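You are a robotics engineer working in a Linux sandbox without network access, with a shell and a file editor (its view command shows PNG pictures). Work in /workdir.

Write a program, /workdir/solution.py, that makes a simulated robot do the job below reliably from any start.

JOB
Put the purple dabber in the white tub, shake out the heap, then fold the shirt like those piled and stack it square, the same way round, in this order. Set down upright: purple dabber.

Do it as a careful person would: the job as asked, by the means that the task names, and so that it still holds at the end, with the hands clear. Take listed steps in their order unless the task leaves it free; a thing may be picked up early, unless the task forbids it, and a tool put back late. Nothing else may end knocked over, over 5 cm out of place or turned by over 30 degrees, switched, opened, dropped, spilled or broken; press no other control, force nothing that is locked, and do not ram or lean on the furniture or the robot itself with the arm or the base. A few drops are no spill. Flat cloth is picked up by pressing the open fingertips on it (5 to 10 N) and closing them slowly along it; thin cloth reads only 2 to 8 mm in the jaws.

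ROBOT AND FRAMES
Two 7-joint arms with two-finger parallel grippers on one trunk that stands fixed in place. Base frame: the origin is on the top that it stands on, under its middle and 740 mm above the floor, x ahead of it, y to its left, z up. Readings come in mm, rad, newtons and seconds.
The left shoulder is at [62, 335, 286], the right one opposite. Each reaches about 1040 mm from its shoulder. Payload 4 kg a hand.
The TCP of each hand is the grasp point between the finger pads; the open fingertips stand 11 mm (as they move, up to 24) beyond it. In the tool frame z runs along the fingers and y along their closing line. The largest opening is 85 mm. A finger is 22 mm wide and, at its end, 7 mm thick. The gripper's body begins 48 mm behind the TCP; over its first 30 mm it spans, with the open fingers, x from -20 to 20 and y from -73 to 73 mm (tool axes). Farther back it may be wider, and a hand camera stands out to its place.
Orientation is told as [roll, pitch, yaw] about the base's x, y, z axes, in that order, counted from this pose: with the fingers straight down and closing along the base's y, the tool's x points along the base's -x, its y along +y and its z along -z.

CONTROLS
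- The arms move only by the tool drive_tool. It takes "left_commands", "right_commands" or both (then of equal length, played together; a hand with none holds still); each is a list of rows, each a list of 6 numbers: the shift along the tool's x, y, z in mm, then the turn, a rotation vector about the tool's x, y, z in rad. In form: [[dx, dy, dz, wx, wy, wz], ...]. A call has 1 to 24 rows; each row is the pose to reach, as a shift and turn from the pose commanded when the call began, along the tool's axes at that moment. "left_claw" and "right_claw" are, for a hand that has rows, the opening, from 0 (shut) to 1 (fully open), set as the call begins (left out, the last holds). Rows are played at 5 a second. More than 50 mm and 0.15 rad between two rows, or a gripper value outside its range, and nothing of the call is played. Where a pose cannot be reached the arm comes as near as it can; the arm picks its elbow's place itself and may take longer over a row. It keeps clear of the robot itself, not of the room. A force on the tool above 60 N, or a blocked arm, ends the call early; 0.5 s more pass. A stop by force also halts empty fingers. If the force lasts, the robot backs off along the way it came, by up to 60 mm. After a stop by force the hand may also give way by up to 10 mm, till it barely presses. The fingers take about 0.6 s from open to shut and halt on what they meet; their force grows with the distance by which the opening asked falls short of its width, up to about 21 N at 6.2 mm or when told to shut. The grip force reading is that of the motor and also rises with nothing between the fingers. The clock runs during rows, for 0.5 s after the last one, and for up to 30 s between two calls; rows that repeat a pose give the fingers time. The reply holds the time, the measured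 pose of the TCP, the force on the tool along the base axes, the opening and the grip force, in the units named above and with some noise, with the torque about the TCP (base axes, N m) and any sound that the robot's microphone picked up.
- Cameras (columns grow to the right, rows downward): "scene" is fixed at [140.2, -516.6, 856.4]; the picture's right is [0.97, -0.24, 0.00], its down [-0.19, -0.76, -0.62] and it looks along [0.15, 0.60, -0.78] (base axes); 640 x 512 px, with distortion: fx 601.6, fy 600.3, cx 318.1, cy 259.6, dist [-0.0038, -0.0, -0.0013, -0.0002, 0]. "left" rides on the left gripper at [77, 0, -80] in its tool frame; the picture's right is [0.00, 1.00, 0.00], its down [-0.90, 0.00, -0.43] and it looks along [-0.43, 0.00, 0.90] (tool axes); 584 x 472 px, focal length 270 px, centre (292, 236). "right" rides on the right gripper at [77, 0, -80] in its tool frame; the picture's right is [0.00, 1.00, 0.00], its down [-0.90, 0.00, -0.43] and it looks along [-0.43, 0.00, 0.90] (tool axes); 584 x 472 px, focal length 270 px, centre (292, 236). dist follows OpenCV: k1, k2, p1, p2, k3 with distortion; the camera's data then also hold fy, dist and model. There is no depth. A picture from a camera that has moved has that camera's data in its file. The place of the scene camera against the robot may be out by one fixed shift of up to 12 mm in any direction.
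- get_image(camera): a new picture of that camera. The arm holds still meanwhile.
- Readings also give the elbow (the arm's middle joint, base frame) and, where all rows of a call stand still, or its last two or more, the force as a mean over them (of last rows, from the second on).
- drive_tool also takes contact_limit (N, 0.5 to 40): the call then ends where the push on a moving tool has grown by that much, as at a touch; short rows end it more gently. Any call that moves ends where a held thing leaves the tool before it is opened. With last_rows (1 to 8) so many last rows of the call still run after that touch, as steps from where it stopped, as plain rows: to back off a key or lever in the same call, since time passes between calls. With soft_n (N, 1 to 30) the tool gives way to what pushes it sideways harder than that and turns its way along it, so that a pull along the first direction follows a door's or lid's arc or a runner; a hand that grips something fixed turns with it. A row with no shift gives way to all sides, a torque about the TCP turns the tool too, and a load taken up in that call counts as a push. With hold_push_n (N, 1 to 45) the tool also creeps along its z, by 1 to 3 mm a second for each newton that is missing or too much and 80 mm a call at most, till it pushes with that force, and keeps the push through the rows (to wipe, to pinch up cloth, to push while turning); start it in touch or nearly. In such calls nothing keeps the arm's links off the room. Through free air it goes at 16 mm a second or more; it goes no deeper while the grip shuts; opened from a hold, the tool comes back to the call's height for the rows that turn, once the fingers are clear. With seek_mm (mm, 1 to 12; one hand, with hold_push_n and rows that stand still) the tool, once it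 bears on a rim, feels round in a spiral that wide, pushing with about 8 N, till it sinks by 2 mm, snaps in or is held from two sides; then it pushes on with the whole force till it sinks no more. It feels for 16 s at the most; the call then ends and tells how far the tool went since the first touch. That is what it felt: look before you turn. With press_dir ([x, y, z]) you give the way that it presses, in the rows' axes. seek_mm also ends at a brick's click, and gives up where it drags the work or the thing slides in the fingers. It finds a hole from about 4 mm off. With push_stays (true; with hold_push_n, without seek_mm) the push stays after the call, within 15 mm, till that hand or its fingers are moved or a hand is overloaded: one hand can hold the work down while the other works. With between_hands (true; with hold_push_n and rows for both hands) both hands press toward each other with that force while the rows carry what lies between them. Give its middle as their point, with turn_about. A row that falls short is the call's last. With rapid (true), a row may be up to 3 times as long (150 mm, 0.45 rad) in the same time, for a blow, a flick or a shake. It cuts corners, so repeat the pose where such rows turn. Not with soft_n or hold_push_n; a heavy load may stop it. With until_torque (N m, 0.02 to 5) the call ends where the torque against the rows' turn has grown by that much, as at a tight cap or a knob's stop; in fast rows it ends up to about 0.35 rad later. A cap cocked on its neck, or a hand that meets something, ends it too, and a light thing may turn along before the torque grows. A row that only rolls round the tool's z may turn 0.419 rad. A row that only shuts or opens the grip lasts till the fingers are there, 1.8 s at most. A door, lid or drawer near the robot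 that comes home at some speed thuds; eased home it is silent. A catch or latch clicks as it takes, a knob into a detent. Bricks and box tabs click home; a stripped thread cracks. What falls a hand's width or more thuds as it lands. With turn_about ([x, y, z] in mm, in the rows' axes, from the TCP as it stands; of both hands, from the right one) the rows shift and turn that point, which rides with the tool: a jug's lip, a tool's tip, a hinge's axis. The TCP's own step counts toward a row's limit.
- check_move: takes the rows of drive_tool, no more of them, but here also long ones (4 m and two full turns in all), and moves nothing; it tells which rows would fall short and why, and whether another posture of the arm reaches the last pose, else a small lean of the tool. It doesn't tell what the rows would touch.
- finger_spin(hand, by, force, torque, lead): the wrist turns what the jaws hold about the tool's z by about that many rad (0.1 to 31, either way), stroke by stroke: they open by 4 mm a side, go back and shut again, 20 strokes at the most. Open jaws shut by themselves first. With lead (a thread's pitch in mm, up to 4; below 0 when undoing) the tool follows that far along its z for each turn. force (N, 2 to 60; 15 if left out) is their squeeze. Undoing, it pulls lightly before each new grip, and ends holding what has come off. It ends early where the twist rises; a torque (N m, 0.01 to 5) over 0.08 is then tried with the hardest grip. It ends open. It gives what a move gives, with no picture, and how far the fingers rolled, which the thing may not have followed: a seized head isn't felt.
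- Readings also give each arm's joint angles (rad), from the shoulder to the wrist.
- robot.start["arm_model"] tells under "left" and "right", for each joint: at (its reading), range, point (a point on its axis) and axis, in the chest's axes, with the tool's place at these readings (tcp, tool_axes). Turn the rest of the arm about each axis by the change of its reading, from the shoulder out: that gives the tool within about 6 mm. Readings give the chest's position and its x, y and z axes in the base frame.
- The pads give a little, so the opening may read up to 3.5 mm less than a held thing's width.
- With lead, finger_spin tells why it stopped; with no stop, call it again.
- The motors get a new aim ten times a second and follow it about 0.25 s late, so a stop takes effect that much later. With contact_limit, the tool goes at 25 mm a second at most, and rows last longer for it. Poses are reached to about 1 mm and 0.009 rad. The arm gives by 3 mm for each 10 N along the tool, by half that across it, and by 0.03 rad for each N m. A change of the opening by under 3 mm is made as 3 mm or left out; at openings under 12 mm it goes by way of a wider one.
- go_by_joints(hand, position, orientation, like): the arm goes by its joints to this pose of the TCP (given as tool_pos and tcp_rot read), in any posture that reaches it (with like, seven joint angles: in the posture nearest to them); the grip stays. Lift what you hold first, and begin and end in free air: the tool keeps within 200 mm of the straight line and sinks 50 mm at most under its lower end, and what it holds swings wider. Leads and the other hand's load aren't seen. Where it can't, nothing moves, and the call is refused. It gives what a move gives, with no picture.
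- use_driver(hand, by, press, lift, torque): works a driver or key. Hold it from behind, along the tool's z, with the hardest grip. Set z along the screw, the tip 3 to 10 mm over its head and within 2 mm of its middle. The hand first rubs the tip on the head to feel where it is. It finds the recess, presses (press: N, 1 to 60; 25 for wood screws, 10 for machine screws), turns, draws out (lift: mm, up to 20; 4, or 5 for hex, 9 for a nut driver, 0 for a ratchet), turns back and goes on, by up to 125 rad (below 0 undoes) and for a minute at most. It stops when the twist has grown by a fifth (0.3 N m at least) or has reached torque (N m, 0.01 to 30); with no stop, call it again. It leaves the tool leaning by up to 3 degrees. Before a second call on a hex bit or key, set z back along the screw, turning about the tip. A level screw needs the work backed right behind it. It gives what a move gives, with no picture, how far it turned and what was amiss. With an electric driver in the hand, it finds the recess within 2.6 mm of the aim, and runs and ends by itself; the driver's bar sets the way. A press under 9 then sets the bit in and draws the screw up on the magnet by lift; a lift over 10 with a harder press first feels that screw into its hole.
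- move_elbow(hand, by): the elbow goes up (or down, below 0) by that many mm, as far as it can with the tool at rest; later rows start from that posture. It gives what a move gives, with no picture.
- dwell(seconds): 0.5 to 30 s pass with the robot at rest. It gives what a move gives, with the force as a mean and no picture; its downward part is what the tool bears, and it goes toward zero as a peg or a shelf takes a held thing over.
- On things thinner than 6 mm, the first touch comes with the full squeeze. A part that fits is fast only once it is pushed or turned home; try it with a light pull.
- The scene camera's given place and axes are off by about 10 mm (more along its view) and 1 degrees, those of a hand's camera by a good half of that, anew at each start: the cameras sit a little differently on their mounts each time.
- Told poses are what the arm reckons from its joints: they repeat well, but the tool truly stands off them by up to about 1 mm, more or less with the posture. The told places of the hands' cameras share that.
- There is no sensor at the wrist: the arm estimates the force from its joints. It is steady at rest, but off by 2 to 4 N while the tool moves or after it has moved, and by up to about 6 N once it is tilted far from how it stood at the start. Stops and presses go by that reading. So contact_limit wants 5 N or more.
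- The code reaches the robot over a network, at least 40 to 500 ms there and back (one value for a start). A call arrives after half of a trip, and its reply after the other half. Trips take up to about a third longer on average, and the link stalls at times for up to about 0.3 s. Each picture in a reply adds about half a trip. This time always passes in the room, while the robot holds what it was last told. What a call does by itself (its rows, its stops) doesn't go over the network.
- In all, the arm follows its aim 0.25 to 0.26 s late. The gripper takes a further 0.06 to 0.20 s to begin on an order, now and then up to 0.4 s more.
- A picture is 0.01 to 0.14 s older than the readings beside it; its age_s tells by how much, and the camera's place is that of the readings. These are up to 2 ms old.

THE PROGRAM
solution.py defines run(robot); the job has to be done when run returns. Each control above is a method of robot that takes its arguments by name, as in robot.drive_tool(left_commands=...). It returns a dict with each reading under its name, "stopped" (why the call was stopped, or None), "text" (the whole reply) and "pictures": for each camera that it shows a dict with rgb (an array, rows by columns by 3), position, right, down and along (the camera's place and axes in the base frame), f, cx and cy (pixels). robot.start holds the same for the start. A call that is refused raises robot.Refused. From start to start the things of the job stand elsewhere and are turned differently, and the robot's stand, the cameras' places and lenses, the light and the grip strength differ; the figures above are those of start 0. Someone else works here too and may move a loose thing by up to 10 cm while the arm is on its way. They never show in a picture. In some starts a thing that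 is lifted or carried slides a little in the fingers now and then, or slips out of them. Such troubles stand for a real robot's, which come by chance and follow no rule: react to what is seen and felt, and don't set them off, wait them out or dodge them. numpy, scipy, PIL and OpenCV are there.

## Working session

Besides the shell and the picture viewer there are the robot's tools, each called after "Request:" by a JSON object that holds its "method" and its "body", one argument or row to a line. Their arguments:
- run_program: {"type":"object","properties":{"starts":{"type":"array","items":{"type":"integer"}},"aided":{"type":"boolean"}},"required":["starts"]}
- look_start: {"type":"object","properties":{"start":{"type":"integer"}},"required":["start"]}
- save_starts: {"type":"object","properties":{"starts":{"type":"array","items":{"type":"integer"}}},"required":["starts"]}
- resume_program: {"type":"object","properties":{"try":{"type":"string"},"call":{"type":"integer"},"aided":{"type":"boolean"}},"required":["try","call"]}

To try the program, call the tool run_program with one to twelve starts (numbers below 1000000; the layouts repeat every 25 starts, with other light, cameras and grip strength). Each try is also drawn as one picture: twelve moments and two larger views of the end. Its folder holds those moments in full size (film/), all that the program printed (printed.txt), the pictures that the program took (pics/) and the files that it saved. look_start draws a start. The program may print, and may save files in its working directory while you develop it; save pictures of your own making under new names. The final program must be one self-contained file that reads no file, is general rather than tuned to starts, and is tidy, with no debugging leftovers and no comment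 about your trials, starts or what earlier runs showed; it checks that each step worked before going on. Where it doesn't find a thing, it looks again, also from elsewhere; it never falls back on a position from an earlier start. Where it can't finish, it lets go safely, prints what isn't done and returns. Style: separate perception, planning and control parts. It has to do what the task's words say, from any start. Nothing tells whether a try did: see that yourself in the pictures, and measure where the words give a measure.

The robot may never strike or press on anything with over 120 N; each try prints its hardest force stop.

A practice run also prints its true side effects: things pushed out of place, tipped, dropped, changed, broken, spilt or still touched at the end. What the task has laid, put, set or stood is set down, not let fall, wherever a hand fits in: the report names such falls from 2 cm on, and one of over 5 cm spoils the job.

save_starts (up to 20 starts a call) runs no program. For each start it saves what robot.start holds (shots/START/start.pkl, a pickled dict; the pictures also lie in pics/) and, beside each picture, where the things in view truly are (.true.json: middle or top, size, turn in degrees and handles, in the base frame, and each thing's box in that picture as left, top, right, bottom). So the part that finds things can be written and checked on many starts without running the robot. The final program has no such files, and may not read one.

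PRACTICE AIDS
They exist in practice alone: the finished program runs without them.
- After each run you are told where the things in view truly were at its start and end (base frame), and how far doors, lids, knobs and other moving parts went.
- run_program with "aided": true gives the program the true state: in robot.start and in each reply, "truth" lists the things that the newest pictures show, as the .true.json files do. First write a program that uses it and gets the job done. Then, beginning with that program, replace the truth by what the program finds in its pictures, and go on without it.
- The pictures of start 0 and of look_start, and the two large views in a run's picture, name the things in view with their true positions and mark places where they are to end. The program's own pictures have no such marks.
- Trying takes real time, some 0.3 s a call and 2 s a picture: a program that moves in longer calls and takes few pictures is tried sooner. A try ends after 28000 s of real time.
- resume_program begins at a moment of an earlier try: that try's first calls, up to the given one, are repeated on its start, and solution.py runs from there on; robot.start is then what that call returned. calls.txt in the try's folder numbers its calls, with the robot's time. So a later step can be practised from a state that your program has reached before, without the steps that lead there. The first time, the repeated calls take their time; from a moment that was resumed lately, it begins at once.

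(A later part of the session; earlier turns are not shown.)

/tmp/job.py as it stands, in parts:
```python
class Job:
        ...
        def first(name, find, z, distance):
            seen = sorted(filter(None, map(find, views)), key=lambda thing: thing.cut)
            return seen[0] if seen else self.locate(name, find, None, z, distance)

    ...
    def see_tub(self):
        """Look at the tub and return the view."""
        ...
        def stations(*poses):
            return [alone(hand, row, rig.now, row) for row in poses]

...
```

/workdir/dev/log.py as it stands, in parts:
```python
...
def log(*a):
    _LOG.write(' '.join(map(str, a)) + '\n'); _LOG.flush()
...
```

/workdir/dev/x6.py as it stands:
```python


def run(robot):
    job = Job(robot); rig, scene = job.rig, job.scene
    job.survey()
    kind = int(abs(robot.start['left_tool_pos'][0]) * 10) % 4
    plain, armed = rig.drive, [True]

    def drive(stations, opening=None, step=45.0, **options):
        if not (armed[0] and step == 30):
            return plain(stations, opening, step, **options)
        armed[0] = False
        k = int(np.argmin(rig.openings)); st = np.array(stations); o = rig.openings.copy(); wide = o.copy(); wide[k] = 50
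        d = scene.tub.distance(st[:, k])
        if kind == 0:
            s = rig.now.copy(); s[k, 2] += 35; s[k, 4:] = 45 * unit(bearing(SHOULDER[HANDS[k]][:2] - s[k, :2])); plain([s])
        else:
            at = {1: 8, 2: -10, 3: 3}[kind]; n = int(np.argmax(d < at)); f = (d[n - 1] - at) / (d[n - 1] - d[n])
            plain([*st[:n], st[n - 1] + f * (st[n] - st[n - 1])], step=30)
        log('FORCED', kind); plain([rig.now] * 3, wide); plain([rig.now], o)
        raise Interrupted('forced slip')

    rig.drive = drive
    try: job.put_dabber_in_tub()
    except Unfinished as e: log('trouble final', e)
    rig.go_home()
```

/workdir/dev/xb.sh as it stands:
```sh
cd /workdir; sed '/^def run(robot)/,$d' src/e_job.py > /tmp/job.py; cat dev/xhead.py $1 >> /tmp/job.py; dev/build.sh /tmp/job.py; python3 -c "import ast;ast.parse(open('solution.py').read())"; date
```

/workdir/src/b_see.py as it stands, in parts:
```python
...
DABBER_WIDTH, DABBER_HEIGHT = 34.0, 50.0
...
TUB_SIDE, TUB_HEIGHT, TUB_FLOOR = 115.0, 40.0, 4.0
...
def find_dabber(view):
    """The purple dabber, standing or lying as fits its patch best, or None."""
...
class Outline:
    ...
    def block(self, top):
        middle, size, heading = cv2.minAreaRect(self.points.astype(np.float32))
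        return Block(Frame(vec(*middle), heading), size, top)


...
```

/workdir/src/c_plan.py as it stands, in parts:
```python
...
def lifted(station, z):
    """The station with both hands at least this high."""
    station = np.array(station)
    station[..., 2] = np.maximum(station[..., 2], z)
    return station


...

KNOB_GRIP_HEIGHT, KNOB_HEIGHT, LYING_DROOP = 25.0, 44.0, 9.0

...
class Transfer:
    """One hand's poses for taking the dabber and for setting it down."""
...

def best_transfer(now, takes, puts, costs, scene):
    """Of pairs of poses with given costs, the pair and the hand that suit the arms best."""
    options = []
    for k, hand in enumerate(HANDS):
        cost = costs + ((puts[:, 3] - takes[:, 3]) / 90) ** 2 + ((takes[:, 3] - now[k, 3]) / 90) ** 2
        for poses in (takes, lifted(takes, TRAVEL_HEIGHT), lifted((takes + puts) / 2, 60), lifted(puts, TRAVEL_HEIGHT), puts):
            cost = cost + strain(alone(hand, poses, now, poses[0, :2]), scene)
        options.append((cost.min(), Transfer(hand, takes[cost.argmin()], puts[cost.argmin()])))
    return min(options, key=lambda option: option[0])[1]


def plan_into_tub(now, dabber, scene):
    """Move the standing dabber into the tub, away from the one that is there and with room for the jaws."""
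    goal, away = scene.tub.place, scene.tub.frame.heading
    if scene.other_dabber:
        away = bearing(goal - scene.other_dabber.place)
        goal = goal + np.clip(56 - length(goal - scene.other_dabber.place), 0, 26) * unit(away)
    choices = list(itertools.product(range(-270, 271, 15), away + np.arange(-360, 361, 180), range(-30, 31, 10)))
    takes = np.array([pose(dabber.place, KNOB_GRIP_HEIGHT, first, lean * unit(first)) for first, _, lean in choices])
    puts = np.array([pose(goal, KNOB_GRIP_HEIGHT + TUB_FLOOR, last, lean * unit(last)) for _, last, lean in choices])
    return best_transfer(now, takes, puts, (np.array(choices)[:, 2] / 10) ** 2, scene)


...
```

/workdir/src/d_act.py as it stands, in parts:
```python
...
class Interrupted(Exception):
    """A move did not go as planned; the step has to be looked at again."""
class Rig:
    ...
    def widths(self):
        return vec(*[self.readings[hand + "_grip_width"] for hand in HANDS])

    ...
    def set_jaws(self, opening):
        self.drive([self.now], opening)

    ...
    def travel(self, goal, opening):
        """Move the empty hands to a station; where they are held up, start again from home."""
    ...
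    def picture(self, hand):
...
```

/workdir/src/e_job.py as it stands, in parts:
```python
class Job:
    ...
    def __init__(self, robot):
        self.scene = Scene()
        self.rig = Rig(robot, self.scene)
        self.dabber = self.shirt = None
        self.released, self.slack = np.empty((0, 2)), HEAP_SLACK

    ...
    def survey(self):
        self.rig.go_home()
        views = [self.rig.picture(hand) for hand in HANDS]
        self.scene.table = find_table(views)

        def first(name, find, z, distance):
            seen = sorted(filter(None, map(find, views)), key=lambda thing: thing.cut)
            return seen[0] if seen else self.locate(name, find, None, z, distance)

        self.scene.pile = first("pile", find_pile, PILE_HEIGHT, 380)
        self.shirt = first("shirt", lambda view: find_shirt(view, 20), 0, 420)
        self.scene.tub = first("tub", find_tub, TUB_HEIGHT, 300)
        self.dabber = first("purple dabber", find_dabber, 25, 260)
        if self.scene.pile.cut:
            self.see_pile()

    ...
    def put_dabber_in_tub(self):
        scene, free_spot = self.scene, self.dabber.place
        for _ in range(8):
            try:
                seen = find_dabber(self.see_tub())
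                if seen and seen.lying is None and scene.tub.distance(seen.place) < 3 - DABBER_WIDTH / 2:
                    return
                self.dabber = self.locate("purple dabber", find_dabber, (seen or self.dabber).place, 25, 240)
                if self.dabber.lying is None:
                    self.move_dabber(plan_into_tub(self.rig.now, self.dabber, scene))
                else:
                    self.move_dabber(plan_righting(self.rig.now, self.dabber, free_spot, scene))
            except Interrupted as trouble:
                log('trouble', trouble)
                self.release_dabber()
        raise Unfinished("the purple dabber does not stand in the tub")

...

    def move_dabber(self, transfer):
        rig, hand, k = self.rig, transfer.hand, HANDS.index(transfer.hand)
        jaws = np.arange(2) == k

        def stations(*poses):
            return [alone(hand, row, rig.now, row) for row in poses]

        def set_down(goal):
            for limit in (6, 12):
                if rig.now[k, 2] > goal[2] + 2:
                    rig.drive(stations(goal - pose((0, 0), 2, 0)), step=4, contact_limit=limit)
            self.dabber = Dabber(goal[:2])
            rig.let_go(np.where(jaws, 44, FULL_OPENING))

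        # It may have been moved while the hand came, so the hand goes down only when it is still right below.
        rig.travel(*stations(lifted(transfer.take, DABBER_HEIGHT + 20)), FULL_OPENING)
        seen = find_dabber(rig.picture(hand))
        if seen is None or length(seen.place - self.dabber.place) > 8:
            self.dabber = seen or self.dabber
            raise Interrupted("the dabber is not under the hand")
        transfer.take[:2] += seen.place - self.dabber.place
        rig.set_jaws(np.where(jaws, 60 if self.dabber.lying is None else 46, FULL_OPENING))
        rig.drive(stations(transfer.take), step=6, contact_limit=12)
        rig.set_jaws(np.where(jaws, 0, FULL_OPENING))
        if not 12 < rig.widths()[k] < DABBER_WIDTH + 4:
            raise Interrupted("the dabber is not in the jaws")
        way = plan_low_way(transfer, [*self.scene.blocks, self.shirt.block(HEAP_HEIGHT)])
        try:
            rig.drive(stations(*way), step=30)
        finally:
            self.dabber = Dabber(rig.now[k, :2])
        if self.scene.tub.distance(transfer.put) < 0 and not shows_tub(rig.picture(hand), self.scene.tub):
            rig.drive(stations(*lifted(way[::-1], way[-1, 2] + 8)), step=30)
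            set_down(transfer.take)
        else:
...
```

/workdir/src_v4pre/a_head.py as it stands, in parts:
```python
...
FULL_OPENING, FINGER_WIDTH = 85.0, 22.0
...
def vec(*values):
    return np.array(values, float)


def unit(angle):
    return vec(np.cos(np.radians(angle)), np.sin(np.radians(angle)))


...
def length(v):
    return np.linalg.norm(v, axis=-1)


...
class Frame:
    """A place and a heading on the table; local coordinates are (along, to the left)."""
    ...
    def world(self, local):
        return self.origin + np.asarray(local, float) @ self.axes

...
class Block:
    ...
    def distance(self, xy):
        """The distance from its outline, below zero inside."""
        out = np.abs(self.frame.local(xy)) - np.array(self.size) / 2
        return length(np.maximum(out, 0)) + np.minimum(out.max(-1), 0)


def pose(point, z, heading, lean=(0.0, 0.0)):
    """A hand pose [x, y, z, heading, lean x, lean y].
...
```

View /workdir/viz/s.png

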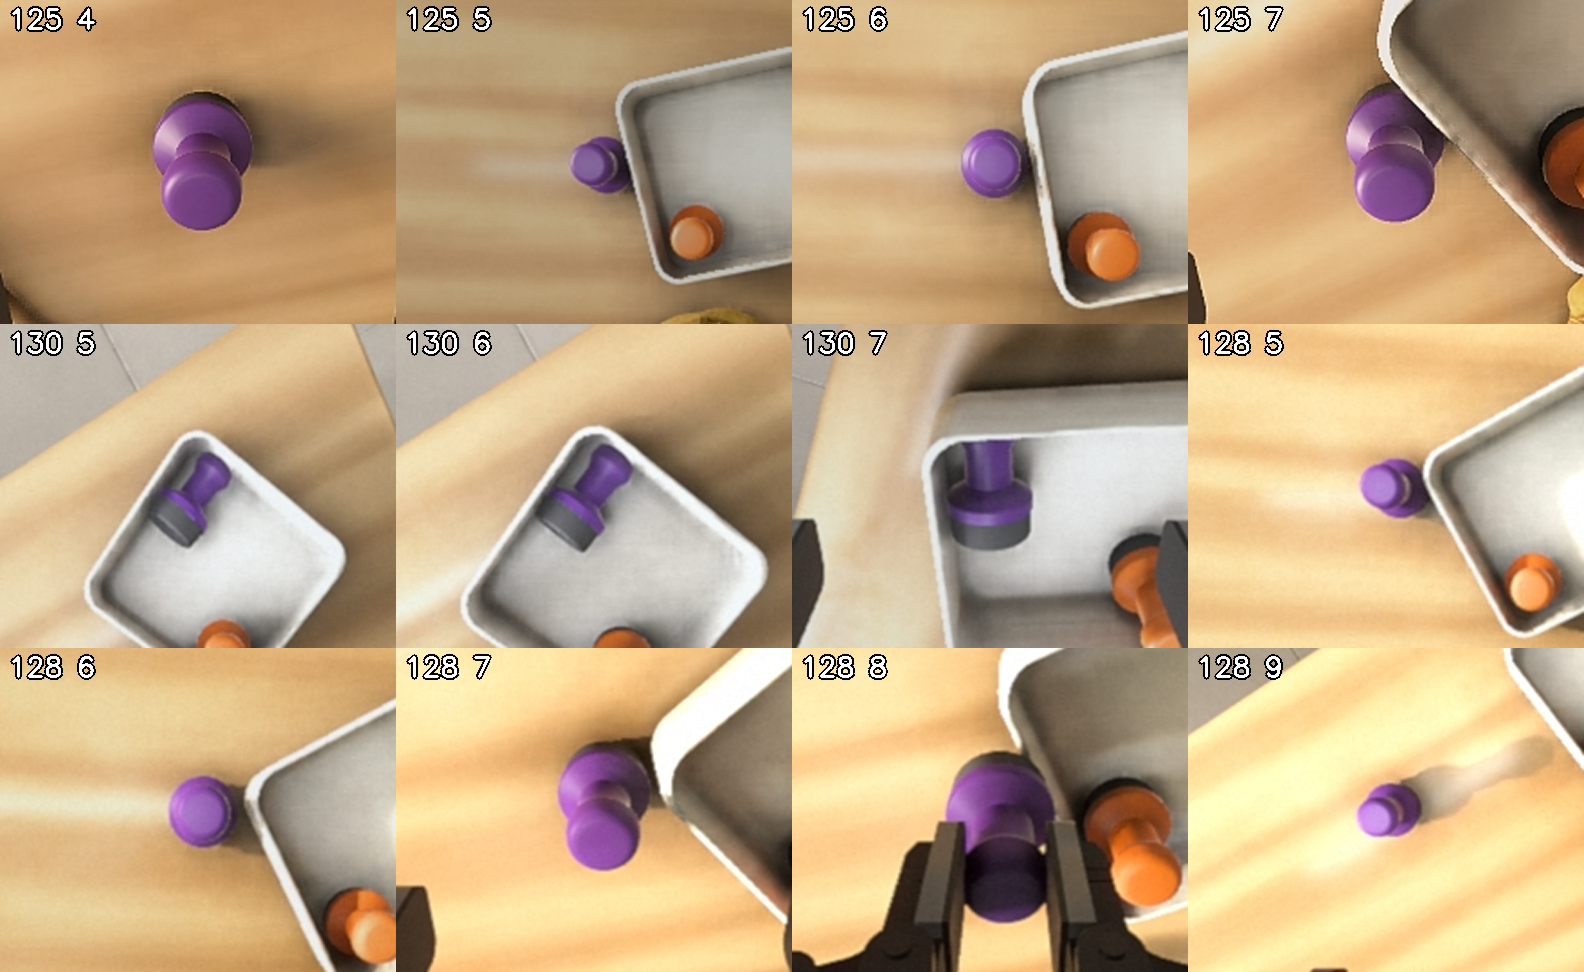

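```bash
cd /workdir/runs; for s in 129 131 132 134 135 136; do echo "=== $s"; cat 033_start$s/printed.txt; sed -n '/FORCED/,$p' 033_start$s/log.txt | grep -av 'truth\|find_tub\|camera_shift\|travel\|get_image\|let_go\|go_home' | sed 's/np.float64//g; s/array//g; s/([0-9]*s cpu [0-9]*) //; s/<put_dabber_in_tub//; s/<run//; s/ e[0-9]*//g; s/w8[45].[0-9] F([^)]*)//; s/; the commanded.*//; s/, cut=False//' | cut -c1-170; done; grep -a -A12 'held thing' 025_start14/log.txt | grep -av truth | cut -c1-200 | head -20
```

```text
=== 129
FORCED 0
#17 move_dabber t=41.1 L(400 97 225)  R(424 -286 67) w49.9 F(2 -1 -1)  
#18 move_dabber t=42.3 L(400 97 225)  R(424 -285 70) w0.0 F(1 2 6)  
trouble forced slip
  find_dabber 0.0s -> None
  find_dabber 0.1s -> Dabber(place=([ 444., -280.]), lying=None)
  plan_into_tub 0.6s -> Transfer(hand='right', take=([ 444., -280., 25., -45., 0., -0.]), put=([ 453., -749., 29., -65., 0., -0.]))
  find_dabber 0.1s -> Dabber(place=([ 492., -313.]), lying=None)
trouble the dabber is not under the hand
  find_dabber 0.0s -> None
  find_dabber 0.1s -> Dabber(place=([ 517., -329.]), lying=None)
  plan_into_tub 0.6s -> Transfer(hand='right', take=([ 517., -329., 25., -60., 0., -0.]), put=([ 451., -746., 29., -68., 0., -0.]))
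  find_dabber 0.1s -> Dabber(place=([ 518., -330.]), lying=None)
#39 set_jaws<move_dabber t=76.5 L(400 51 224)  R(517 -329 94) w60.5 F(2 1 -0)  
#40 move_dabber t=79.1 L(400 50 224)  R(517 -330 49) w60.5 F(-0 -0 1)  
#41 set_jaws<move_dabber t=80.4 L(400 50 224)  R(518 -330 49) w21.6 F(1 -0 1)  
#42 move_dabber t=84.0 L(400 -50 224)  R(485 -537 60) w21.6 F(2 -2 0)  
#43 move_dabber t=87.7 L(400 -50 224)  R(452 -745 118) w21.6 F(2 0 2)  
  shows_tub 0.0s -> np.True_
#45 set_down<move_dabber t=92.0 L(400 -50 224)  R(452 -746 53) w21.6 F(-2 0 2)  
  find_dabber 0.1s -> Dabber(place=([ 452., -744.]), lying=None)
=== 131
FORCED 2
#17 move_dabber t=44.1 L(401 113 224)  R(430 -267 117) w49.9 F(1 1 1)  
#18 move_dabber t=45.6 L(401 113 224)  R(430 -267 117) w0.0 F(1 1 1)  
trouble forced slip
  find_dabber 0.1s -> Dabber(place=([ 443., -236.]), lying=None)
  find_dabber 0.1s -> Dabber(place=([ 443., -238.]), lying=None)
  plan_into_tub 0.5s -> Transfer(hand='right', take=([ 443., -238., 25., -75., 0., -0.]), put=([ 426., -336., 29., -77., 0., -0.]))
  find_dabber 0.1s -> Dabber(place=([ 443., -227.]), lying=310)
trouble the dabber is not under the hand
  find_dabber 0.1s -> Dabber(place=([ 444., -236.]), lying=None)
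  find_dabber 0.1s -> Dabber(place=([ 443., -238.]), lying=None)
  plan_into_tub 0.5s -> Transfer(hand='right', take=([ 443., -238., 25., -60., 0., -0.]), put=([ 429., -337., 29., -74., 0., -0.]))
  find_dabber 0.1s -> Dabber(place=([ 443., -235.]), lying=None)
#35 set_jaws<move_dabber t=65.2 L(400 142 224)  R(443 -237 94) w60.5 F(1 0 -0)  
#36 move_dabber t=67.7 L(400 144 224)  R(443 -234 58) w60.8 F(1 1 2) stopped in row 8 (right hand): the force on the tool changed by as much as was asked
#37 set_jaws<move_dabber t=69.1 L(400 144 224)  R(443 -234 60) w21.8 F(2 2 4)  
#38 move_dabber t=70.8 L(401 42 222)  R(430 -336 116) w21.8 F(1 1 0)  
  shows_tub 0.0s -> np.True_
#40 set_down<move_dabber t=74.6 L(401 43 223)  R(430 -336 63) w21.8 F(1 1 -0) stopped in row 15 (right hand): the force on the tool changed by as much as was asked
#41 set_down<move_dabber t=76.0 L(401 43 223)  R(431 -336 62) w21.8 F(1 0 -1) stopped in row 4 (right hand): the force on the tool changed by as much as was asked
  find_dabber 0.1s -> Dabber(place=([ 431., -336.]), lying=None)
=== 132
=== 134
FORCED 0
#16 move_dabber t=42.4 L(401 603 224)  R(374 207 75) w50.0 F(0 1 1)  
#17 move_dabber t=43.6 L(401 603 224)  R(374 207 76) w0.0 F(0 0 -0)  
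trouble forced slip
  find_dabber 0.0s -> None
  find_dabber 0.1s -> Dabber(place=([376., 283.]), lying=100)
  find_dabber 0.1s -> Dabber(place=([376., 281.]), lying=100)
  plan_righting 0.0s -> Transfer(hand='left', take=([373., 300., 2., -80., -0., 0.]), put=([381., 219., 2., -80., -0., 0.]))
  find_dabber 0.1s -> Dabber(place=([377., 292.]), lying=100)
trouble the dabber is not under the hand
  find_dabber 0.0s -> None
  find_dabber 0.1s -> Dabber(place=([378., 287.]), lying=100)
  plan_righting 0.1s -> Transfer(hand='left', take=([375., 306., 2., -80., -0., 0.]), put=([381., 219., 2., -80., -0., 0.]))
  find_dabber 0.1s -> Dabber(place=([378., 292.]), lying=100)
#45 set_jaws<move_dabber t=92.3 L(376 307 93) w46.4 F(0 1 0) R(399 -75 224)   
#46 move_dabber t=95.8 L(377 311 36) w36.4 F(-2 -1 4) R(400 -71 223)  stopped in row 12 (left hand): the force on the tool changed by as much as was asked
#47 set_jaws<move_dabber t=97.0 L(376 311 37) w22.0 F(0 -2 8) R(400 -71 223)   
#48 move_dabber t=99.1 L(382 220 34) w22.0 F(1 1 0) R(399 -161 223)   
#49 set_down<move_dabber t=100.5 L(383 221 28) w22.0 F(-0 -0 1) R(399 -161 223)  stopped in row 3 (left hand): the force on the tool changed by as much as was asked
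  find_dabber 0.0s -> None
  find_dabber 0.1s -> Dabber(place=([385., 200.]), lying=100)
  plan_righting 0.2s -> Transfer(hand='left', take=([383., 212., 10., -80., -8., 43.]), put=([ 381., 219., 36., -110., -19., -52.]))
  find_dabber 0.1s -> Dabber(place=([386., 198.]), lying=100)
#61 set_jaws<move_dabber t=121.3 L(381 229 87) w46.1 F(2 -0 2) R(399 -168 224)   
#62 move_dabber t=124.3 L(382 226 27) w46.1 F(1 1 1) R(399 -170 224)   
#63 set_jaws<move_dabber t=125.5 L(382 227 27) w22.0 F(1 1 1) R(399 -170 224)   
#64 move_dabber t=128.8 L(378 214 81) w22.0 F(1 -0 -0) R(399 -166 223)   
#65 move_dabber t=132.0 L(376 201 85) w22.0 F(-0 -3 -2) R(399 -161 223)   
#66 set_down<move_dabber t=134.5 L(376 202 56) w22.0 F(1 -2 -0) R(399 -161 223)  stopped in row 10 (left hand): the force on the tool changed by as much as was asked
#67 set_down<move_dabber t=135.8 L(376 202 55) w22.0 F(-0 -2 -2) R(399 -161 223)  stopped in row 2 (left hand): the force on the tool changed by as much as was asked
  find_dabber 0.1s -> Dabber(place=([380., 267.]), lying=None)
  find_dabber 0.1s -> Dabber(place=([381., 224.]), lying=None)
  plan_into_tub 0.5s -> Transfer(hand='right', take=([381., 224., 25., -60., 0., -0.]), put=([ 403., -288., 29., -78., 0., -0.]))
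  find_dabber 0.1s -> Dabber(place=([379., 219.]), lying=None)
#81 set_jaws<move_dabber t=161.5 L(399 604 225)  R(381 224 92) w60.5 F(1 -1 0)  
#82 move_dabber t=163.9 L(400 598 225)  R(380 218 47) w60.5 F(-1 0 -0)  
#83 set_jaws<move_dabber t=165.3 L(400 598 225)  R(379 218 47) w21.6 F(-1 0 -0)  
#84 move_dabber t=169.9 L(399 91 224)  R(403 -289 118) w21.6 F(-0 0 0)  
  shows_tub 0.0s -> np.True_
#86 set_down<move_dabber t=174.0 L(399 91 224)  R(403 -288 51) w21.6 F(-0 -1 -0)  
  find_dabber 0.1s -> Dabber(place=([ 401., -284.]), lying=None)
=== 135
FORCED 2
#17 move_dabber t=43.2 L(399 -50 223)  R(414 -563 103) w50.0 F(-1 -0 0)  
#18 move_dabber t=44.4 L(399 -50 223)  R(414 -563 104) w0.0 F(-1 0 0)  
trouble forced slip
  find_dabber 0.1s -> Dabber(place=([ 410., -590.]), lying=270)
  find_dabber 0.1s -> Dabber(place=([ 409., -589.]), lying=260)
  plan_righting 0.0s -> Transfer(hand='right', take=([ 406., -608., 6., 80., -0., -0.]), put=([417., -95., 2., 80., -0., -0.]))
  find_dabber 0.1s -> Dabber(place=([ 407., -590.]), lying=260)
#28 set_jaws<move_dabber t=57.9 L(399 -50 223)  R(407 -609 95) w46.2 F(0 1 -0)  
#29 move_dabber t=61.1 L(399 -50 223)  R(405 -609 31) w46.2 F(-1 1 0)  
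#30 set_jaws<move_dabber t=62.7 L(399 -50 223)  R(406 -610 35) w21.8 F(-1 0 8)  
#31 move_dabber t=67.9 L(399 285 224)  R(418 -96 35) w21.8 F(-0 0 -0)  
#32 set_down<move_dabber t=69.2 L(400 284 224)  R(418 -96 30) w21.8 F(-1 1 -0) stopped in row 3 (right hand): the force on the tool changed by as much as was asked
#33 set_down<move_dabber t=70.2 L(400 284 224)  R(419 -96 29) w21.8 F(-2 -1 11)  
  find_dabber 0.0s -> None
  find_dabber 0.1s -> Dabber(place=([422., -71.]), lying=270)
  plan_righting 0.1s -> Transfer(hand='right', take=([422., -81., 11., 90., -0., -55.]), put=([417., -95., 35., 150., -38., 22.]))
  find_dabber 0.1s -> Dabber(place=([421., -70.]), lying=270)
#45 set_jaws<move_dabber t=91.8 L(399 298 224)  R(424 -102 84) w45.9 F(0 -0 -0)  
#46 move_dabber t=94.8 L(400 300 224)  R(423 -101 25) w45.9 F(0 2 -1)  
#47 set_jaws<move_dabber t=95.9 L(400 300 224)  R(423 -101 25) w21.8 F(0 2 -1)  
#48 move_dabber t=105.6 L(400 284 224)  R(404 -87 88) w21.8 F(1 1 0)  
#49 set_down<move_dabber t=108.3 L(400 284 224)  R(404 -88 55) w21.8 F(0 2 2) stopped in row 10 (right hand): the force on the tool changed by as much as was asked
#50 set_down<move_dabber t=109.3 L(400 284 224)  R(403 -88 54) w21.8 F(-2 1 12)  
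  find_dabber 0.0s -> None
  find_dabber 0.1s -> Dabber(place=([416., -93.]), lying=None)
  plan_into_tub 0.6s -> Transfer(hand='right', take=([416., -93., 25., 45., 0., 0.]), put=([ 422., -587., 29., -4., 0., -0.]))
  find_dabber 0.1s -> Dabber(place=([418., -93.]), lying=None)
#62 set_jaws<move_dabber t=131.8 L(400 286 223)  R(416 -93 94) w60.3 F(0 -0 -0)  
#63 move_dabber t=134.1 L(400 286 223)  R(419 -91 49) w60.3 F(-0 0 0)  
#64 set_jaws<move_dabber t=135.3 L(400 286 223)  R(419 -91 49) w21.5 F(-0 0 0)  
#65 move_dabber t=139.8 L(400 -51 223)  R(423 -587 100) w21.5 F(-1 1 0)  
  shows_tub 0.0s -> np.True_
#67 set_down<move_dabber t=143.3 L(400 -51 223)  R(425 -586 53) w21.5 F(-0 1 1) stopped in row 13 (right hand): the force on the tool changed by as much as was asked
  find_dabber 0.1s -> Dabber(place=([ 421., -588.]), lying=None)
=== 136
FORCED 0
#17 move_dabber t=47.2 L(401 489 225)  R(434 95 76) w50.0 F(3 -1 0)  
#18 move_dabber t=48.8 L(401 489 225)  R(434 95 76) w0.0 F(3 -1 0)  
trouble forced slip
  find_dabber 0.0s -> None
  find_dabber 0.1s -> Dabber(place=([530., 69.]), lying=None)
  find_dabber 0.1s -> Dabber(place=([527., 72.]), lying=330)
  plan_righting 0.1s -> Transfer(hand='right', take=([543., 63., 2., -30., 0., -0.]), put=([445., 110., 2., -30., 0., -0.]))
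  find_dabber 0.1s -> Dabber(place=([526., 73.]), lying=330)
#33 set_jaws<move_dabber t=77.8 L(401 443 224)  R(544 62 94) w46.5 F(2 0 1)  
#34 move_dabber t=81.3 L(401 443 224)  R(544 62 25) w46.5 F(1 -1 2)  
#35 set_jaws<move_dabber t=83.2 L(401 443 224)  R(544 62 25) w21.5 F(1 -1 2)  
#36 move_dabber t=85.0 L(400 490 224)  R(446 108 36) w21.5 F(1 -1 0)  
#37 set_down<move_dabber t=86.4 L(400 490 224)  R(446 109 25) w21.5 F(1 -1 4)  
  find_dabber 0.0s -> None
  find_dabber 0.1s -> Dabber(place=([430., 120.]), lying=330)
  plan_righting 0.1s -> Transfer(hand='right', take=([440., 114., 10., -30., 38., -22.]), put=([445., 110., 36., 0., -55., 0.]))
  find_dabber 0.1s -> Dabber(place=([425., 123.]), lying=330)
#51 set_jaws<move_dabber t=113.5 L(401 494 224)  R(456 105 86) w46.5 F(2 -2 0)  
#52 move_dabber t=116.7 L(401 496 224)  R(451 107 26) w46.5 F(2 -1 2)  
#53 set_jaws<move_dabber t=118.7 L(401 496 224)  R(450 107 26) w21.5 F(2 -1 2)  
#54 move_dabber t=122.9 L(400 493 224)  R(438 107 78) w22.0 F(3 -2 2)  
#55 move_dabber t=128.6 L(401 490 224)  R(426 108 84) w22.0 F(4 1 -0)  
#56 set_down<move_dabber t=131.8 L(401 490 224)  R(426 108 50) w22.0 F(3 0 1) stopped in row 10 (right hand): the force on the tool changed by as much as was asked
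  find_dabber 0.0s -> None
  find_dabber 0.1s -> Dabber(place=([441., 107.]), lying=None)
  plan_into_tub 0.6s -> Transfer(hand='right', take=([441., 107., 25., -15., 0., -0.]), put=([ 451., -446., 29., -44., 0., -0.]))
  find_dabber 0.1s -> Dabber(place=([442., 107.]), lying=None)
#69 set_jaws<move_dabber t=162.2 L(401 486 224)  R(441 107 97) w60.0 F(1 -2 2)  
#70 move_dabber t=164.9 L(401 486 224)  R(442 107 52) w60.0 F(-0 -2 2)  
#71 set_jaws<move_dabber t=166.3 L(401 486 224)  R(442 107 52) w21.5 F(-0 -2 2)  
#72 move_dabber t=171.5 L(400 -50 224)  R(451 -446 118) w21.5 F(2 0 0)  
  shows_tub 0.0s -> np.True_
#74 set_down<move_dabber t=176.3 L(400 -50 224)  R(451 -446 56) w21.5 F(1 0 2) stopped in row 17 (right hand): the force on the tool changed by as much as was asked
#75 set_down<move_dabber t=177.5 L(400 -50 224)  R(452 -446 55) w21.5 F(-1 0 10)  
  find_dabber 0.1s -> Dabber(place=([ 451., -444.]), lying=None)
#15 move_dabber<put_dabber_in_tub<run t=36.7 (45s cpu 3) L(399 311 224) w85.1 F(-0 2 1) j3=-0.0 R(337 -69 62) w0.0 F(0 0 1) j3=-0.4 stopped in row 11 (right hand): the held thing left the tool; the co
#16 set_jaws<let_go<put_dabber_in_tub t=37.9 (47s cpu 3) L(399 311 224) w60.4 F(-0 2 1) j3=-0.0 R(337 -69 63) w60.0 F(0 0 1) j3=-0.4  
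#17 let_go<put_dabber_in_tub<run t=38.9 (47s cpu 3) L(399 311 294) w60.4 F(-0 0 3) j3=-0.0 R(337 -69 133) w60.0 F(1 1 -0) j3=-0.4  
#18 travel<look<locate t=43.6 (52s cpu 3) L(265 -280 228) w85.1 F(-2 0 2) j3=-0.3 R(400 -660 224) w84.7 F(0 0 -0) j3=-0.2  
#19 picture<look<locate<see_tub get_image {'camera': 'left'}
  find_tub 0.2s -> Block(frame=Frame(origin=array([ 328., -280.]), heading=60), size=(115.0, 115.0), top=54.0, cut=np.False_)
  find_dabber 0.1s -> Dabber(place=array([352., -15.]), lying=280, cut=False)
#20 travel<look<locate t=46.6 (57s cpu 3) L(275 -25 193) w85.1 F(-1 -1 2) j3=-0.3 R(400 -405 224) w84.7 F(1 -1 0) j3=-0.3  
#21 picture<look<locate<move_dabber get_image {'camera': 'left'}
  find_dabber 0.1s -> Dabber(place=array([356., -18.]), lying=290, cut=False)
  plan_dabber_grip 0.4s -> ('right', np.float64(-75.0), np.float64(-75.01154620812922), np.float64(0.0))
```

```bash
cd /workdir; python3 - <<'EOF'
def sub(path, old, new):
    s=open(path).read(); assert s.count(old)==1,(path,old,s.count(old)); open(path,'w').write(s.replace(old,new))
B,C,D,E=['src/%s.py'%n for n in ('b_see','c_plan','d_act','e_job')]
sub(C,'KNOB_GRIP_HEIGHT, KNOB_HEIGHT, LYING_DROOP = 25.0, 44.0, 9.0','KNOB_GRIP_HEIGHT, KNOB_HEIGHT, KNOB_OPENING, LYING_DROOP = 25.0, 44.0, 48.0, 9.0')
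sub(C,'''def best_transfer(now, takes, puts, costs, scene):
    """Of pairs of poses with given costs, the pair and the hand that suit the arms best."""
    options = []
''','''def crowding(takes, scene):
    """A cost for poses at which an open finger would come down on the tub's wall or on another thing."""
    offsets = list(itertools.product((-FINGER_WIDTH / 2, FINGER_WIDTH / 2), (-KNOB_OPENING / 2 - 5, KNOB_OPENING / 2 + 5)))
    tips = np.array([Frame(take[:2], take[3]).world(offsets) for take in takes])
    inside = scene.tub.distance(takes[0]) < 0
    room = np.min([-3 - block.distance(tips) if inside and block is scene.tub else block.distance(tips) for block in scene.blocks], 0)
    return (np.maximum(0, 5 - room) ** 2).sum(1) / 3


def best_transfer(now, takes, puts, costs, scene):
    """Of pairs of poses with given costs, the pair and the hand that suit the arms best."""
    options, costs = [], costs + crowding(takes, scene)
''')
sub(C,'''    takes = np.array([pose(dabber.place, KNOB_GRIP_HEIGHT, first, lean * unit(first)) for first, _, lean in choices])
''','''    z = KNOB_GRIP_HEIGHT + TUB_FLOOR * (scene.tub.distance(dabber.place) < 0)
    takes = np.array([pose(dabber.place, z, first, lean * unit(first)) for first, _, lean in choices])
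''')
sub(E,'self.dabber = self.shirt = None','self.dabber = self.shirt = self.free_spot = None')
sub(E,'''        self.dabber = first("purple dabber", find_dabber, 25, 260)
''','''        self.dabber = first("purple dabber", find_dabber, 25, 260)
        self.free_spot = self.dabber.place
''')
sub(E,'''        scene, free_spot = self.scene, self.dabber.place
        for _ in range(8):
            try:
                seen = find_dabber(self.see_tub())
                if seen and seen.lying is None and scene.tub.distance(seen.place) < 3 - DABBER_WIDTH / 2:
                    return
''','''        """One that has tipped over is first stood up on the table; one that fell into the tub is set down anew."""
        scene, fell = self.scene, False
        for _ in range(8):
            try:
                seen = find_dabber(self.see_tub())
                if seen and seen.lying is None and scene.tub.distance(seen.place) < 3 - DABBER_WIDTH / 2 and not fell:
                    return
''')
sub(E,'''self.dabber, free_spot, scene))
            except Interrupted as trouble:
                log('trouble', trouble)
''','''self.dabber, self.free_spot, scene))
                fell = False
            except Interrupted as trouble:
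                log('trouble', trouble)
                fell = "left the tool" in str(trouble)
''')
sub(E,'''        # It may have been moved while the hand came, so the hand goes down only when it is still right below.
        rig.travel(*stations(lifted(transfer.take, DABBER_HEIGHT + 20)), FULL_OPENING)
        seen = find_dabber(rig.picture(hand))
        if seen is None or length(seen.place - self.dabber.place) > 8:
            self.dabber = seen or self.dabber
            raise Interrupted("the dabber is not under the hand")
        transfer.take[:2] += seen.place - self.dabber.place
        rig.set_jaws(np.where(jaws, 60 if self.dabber.lying is None else 46, FULL_OPENING))
        rig.drive(stations(transfer.take), step=6, contact_limit=12)
        rig.set_jaws(np.where(jaws, 0, FULL_OPENING))
        if not 12 < rig.widths()[k] < DABBER_WIDTH + 4:
            raise Interrupted("the dabber is not in the jaws")
''','''        rig.travel(*stations(lifted(transfer.take, DABBER_HEIGHT + 20)), FULL_OPENING)
        transfer.take[:2] += self.dabber_shift(rig.picture(hand))
        rig.set_jaws(np.where(jaws, KNOB_OPENING, FULL_OPENING))
        rig.drive(stations(transfer.take), step=6, contact_limit=12)
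        rig.set_jaws(np.where(jaws, 0, FULL_OPENING))
        if not 12 < rig.widths()[k] < DABBER_WIDTH + 4:
            raise Interrupted("the dabber is not in the jaws")
        higher = pose((0, 0), rig.now[k, 2] - transfer.take[2], 0)
        transfer = Transfer(hand, transfer.take + higher, transfer.put + higher)
''')
sub(E,'''    def move_dabber(self, transfer):''','''    def dabber_shift(self, view):
        """Make sure that the dabber is still right below the hand, and return by how much it is off.

        Next to the tub, whose wall hides it in part from there, the earlier look stands.
        """
        seen = find_dabber(view)
        shift = seen.place - self.dabber.place if seen else vec(np.inf, np.inf)
        if self.scene.tub.distance(self.dabber.place) < 45 and length(shift) < 20:
            return np.zeros(2)
        if length(shift) > 8:
            self.dabber = seen or self.dabber
            raise Interrupted("the dabber is not under the hand")
        return shift

    def move_dabber(self, transfer):''')
sub('dev/x6.py',"raise Interrupted('forced slip')","raise Interrupted('forced: left the tool')")
EOF
bash dev/xb.sh dev/x6.py
```

```text
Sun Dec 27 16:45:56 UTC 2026
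```

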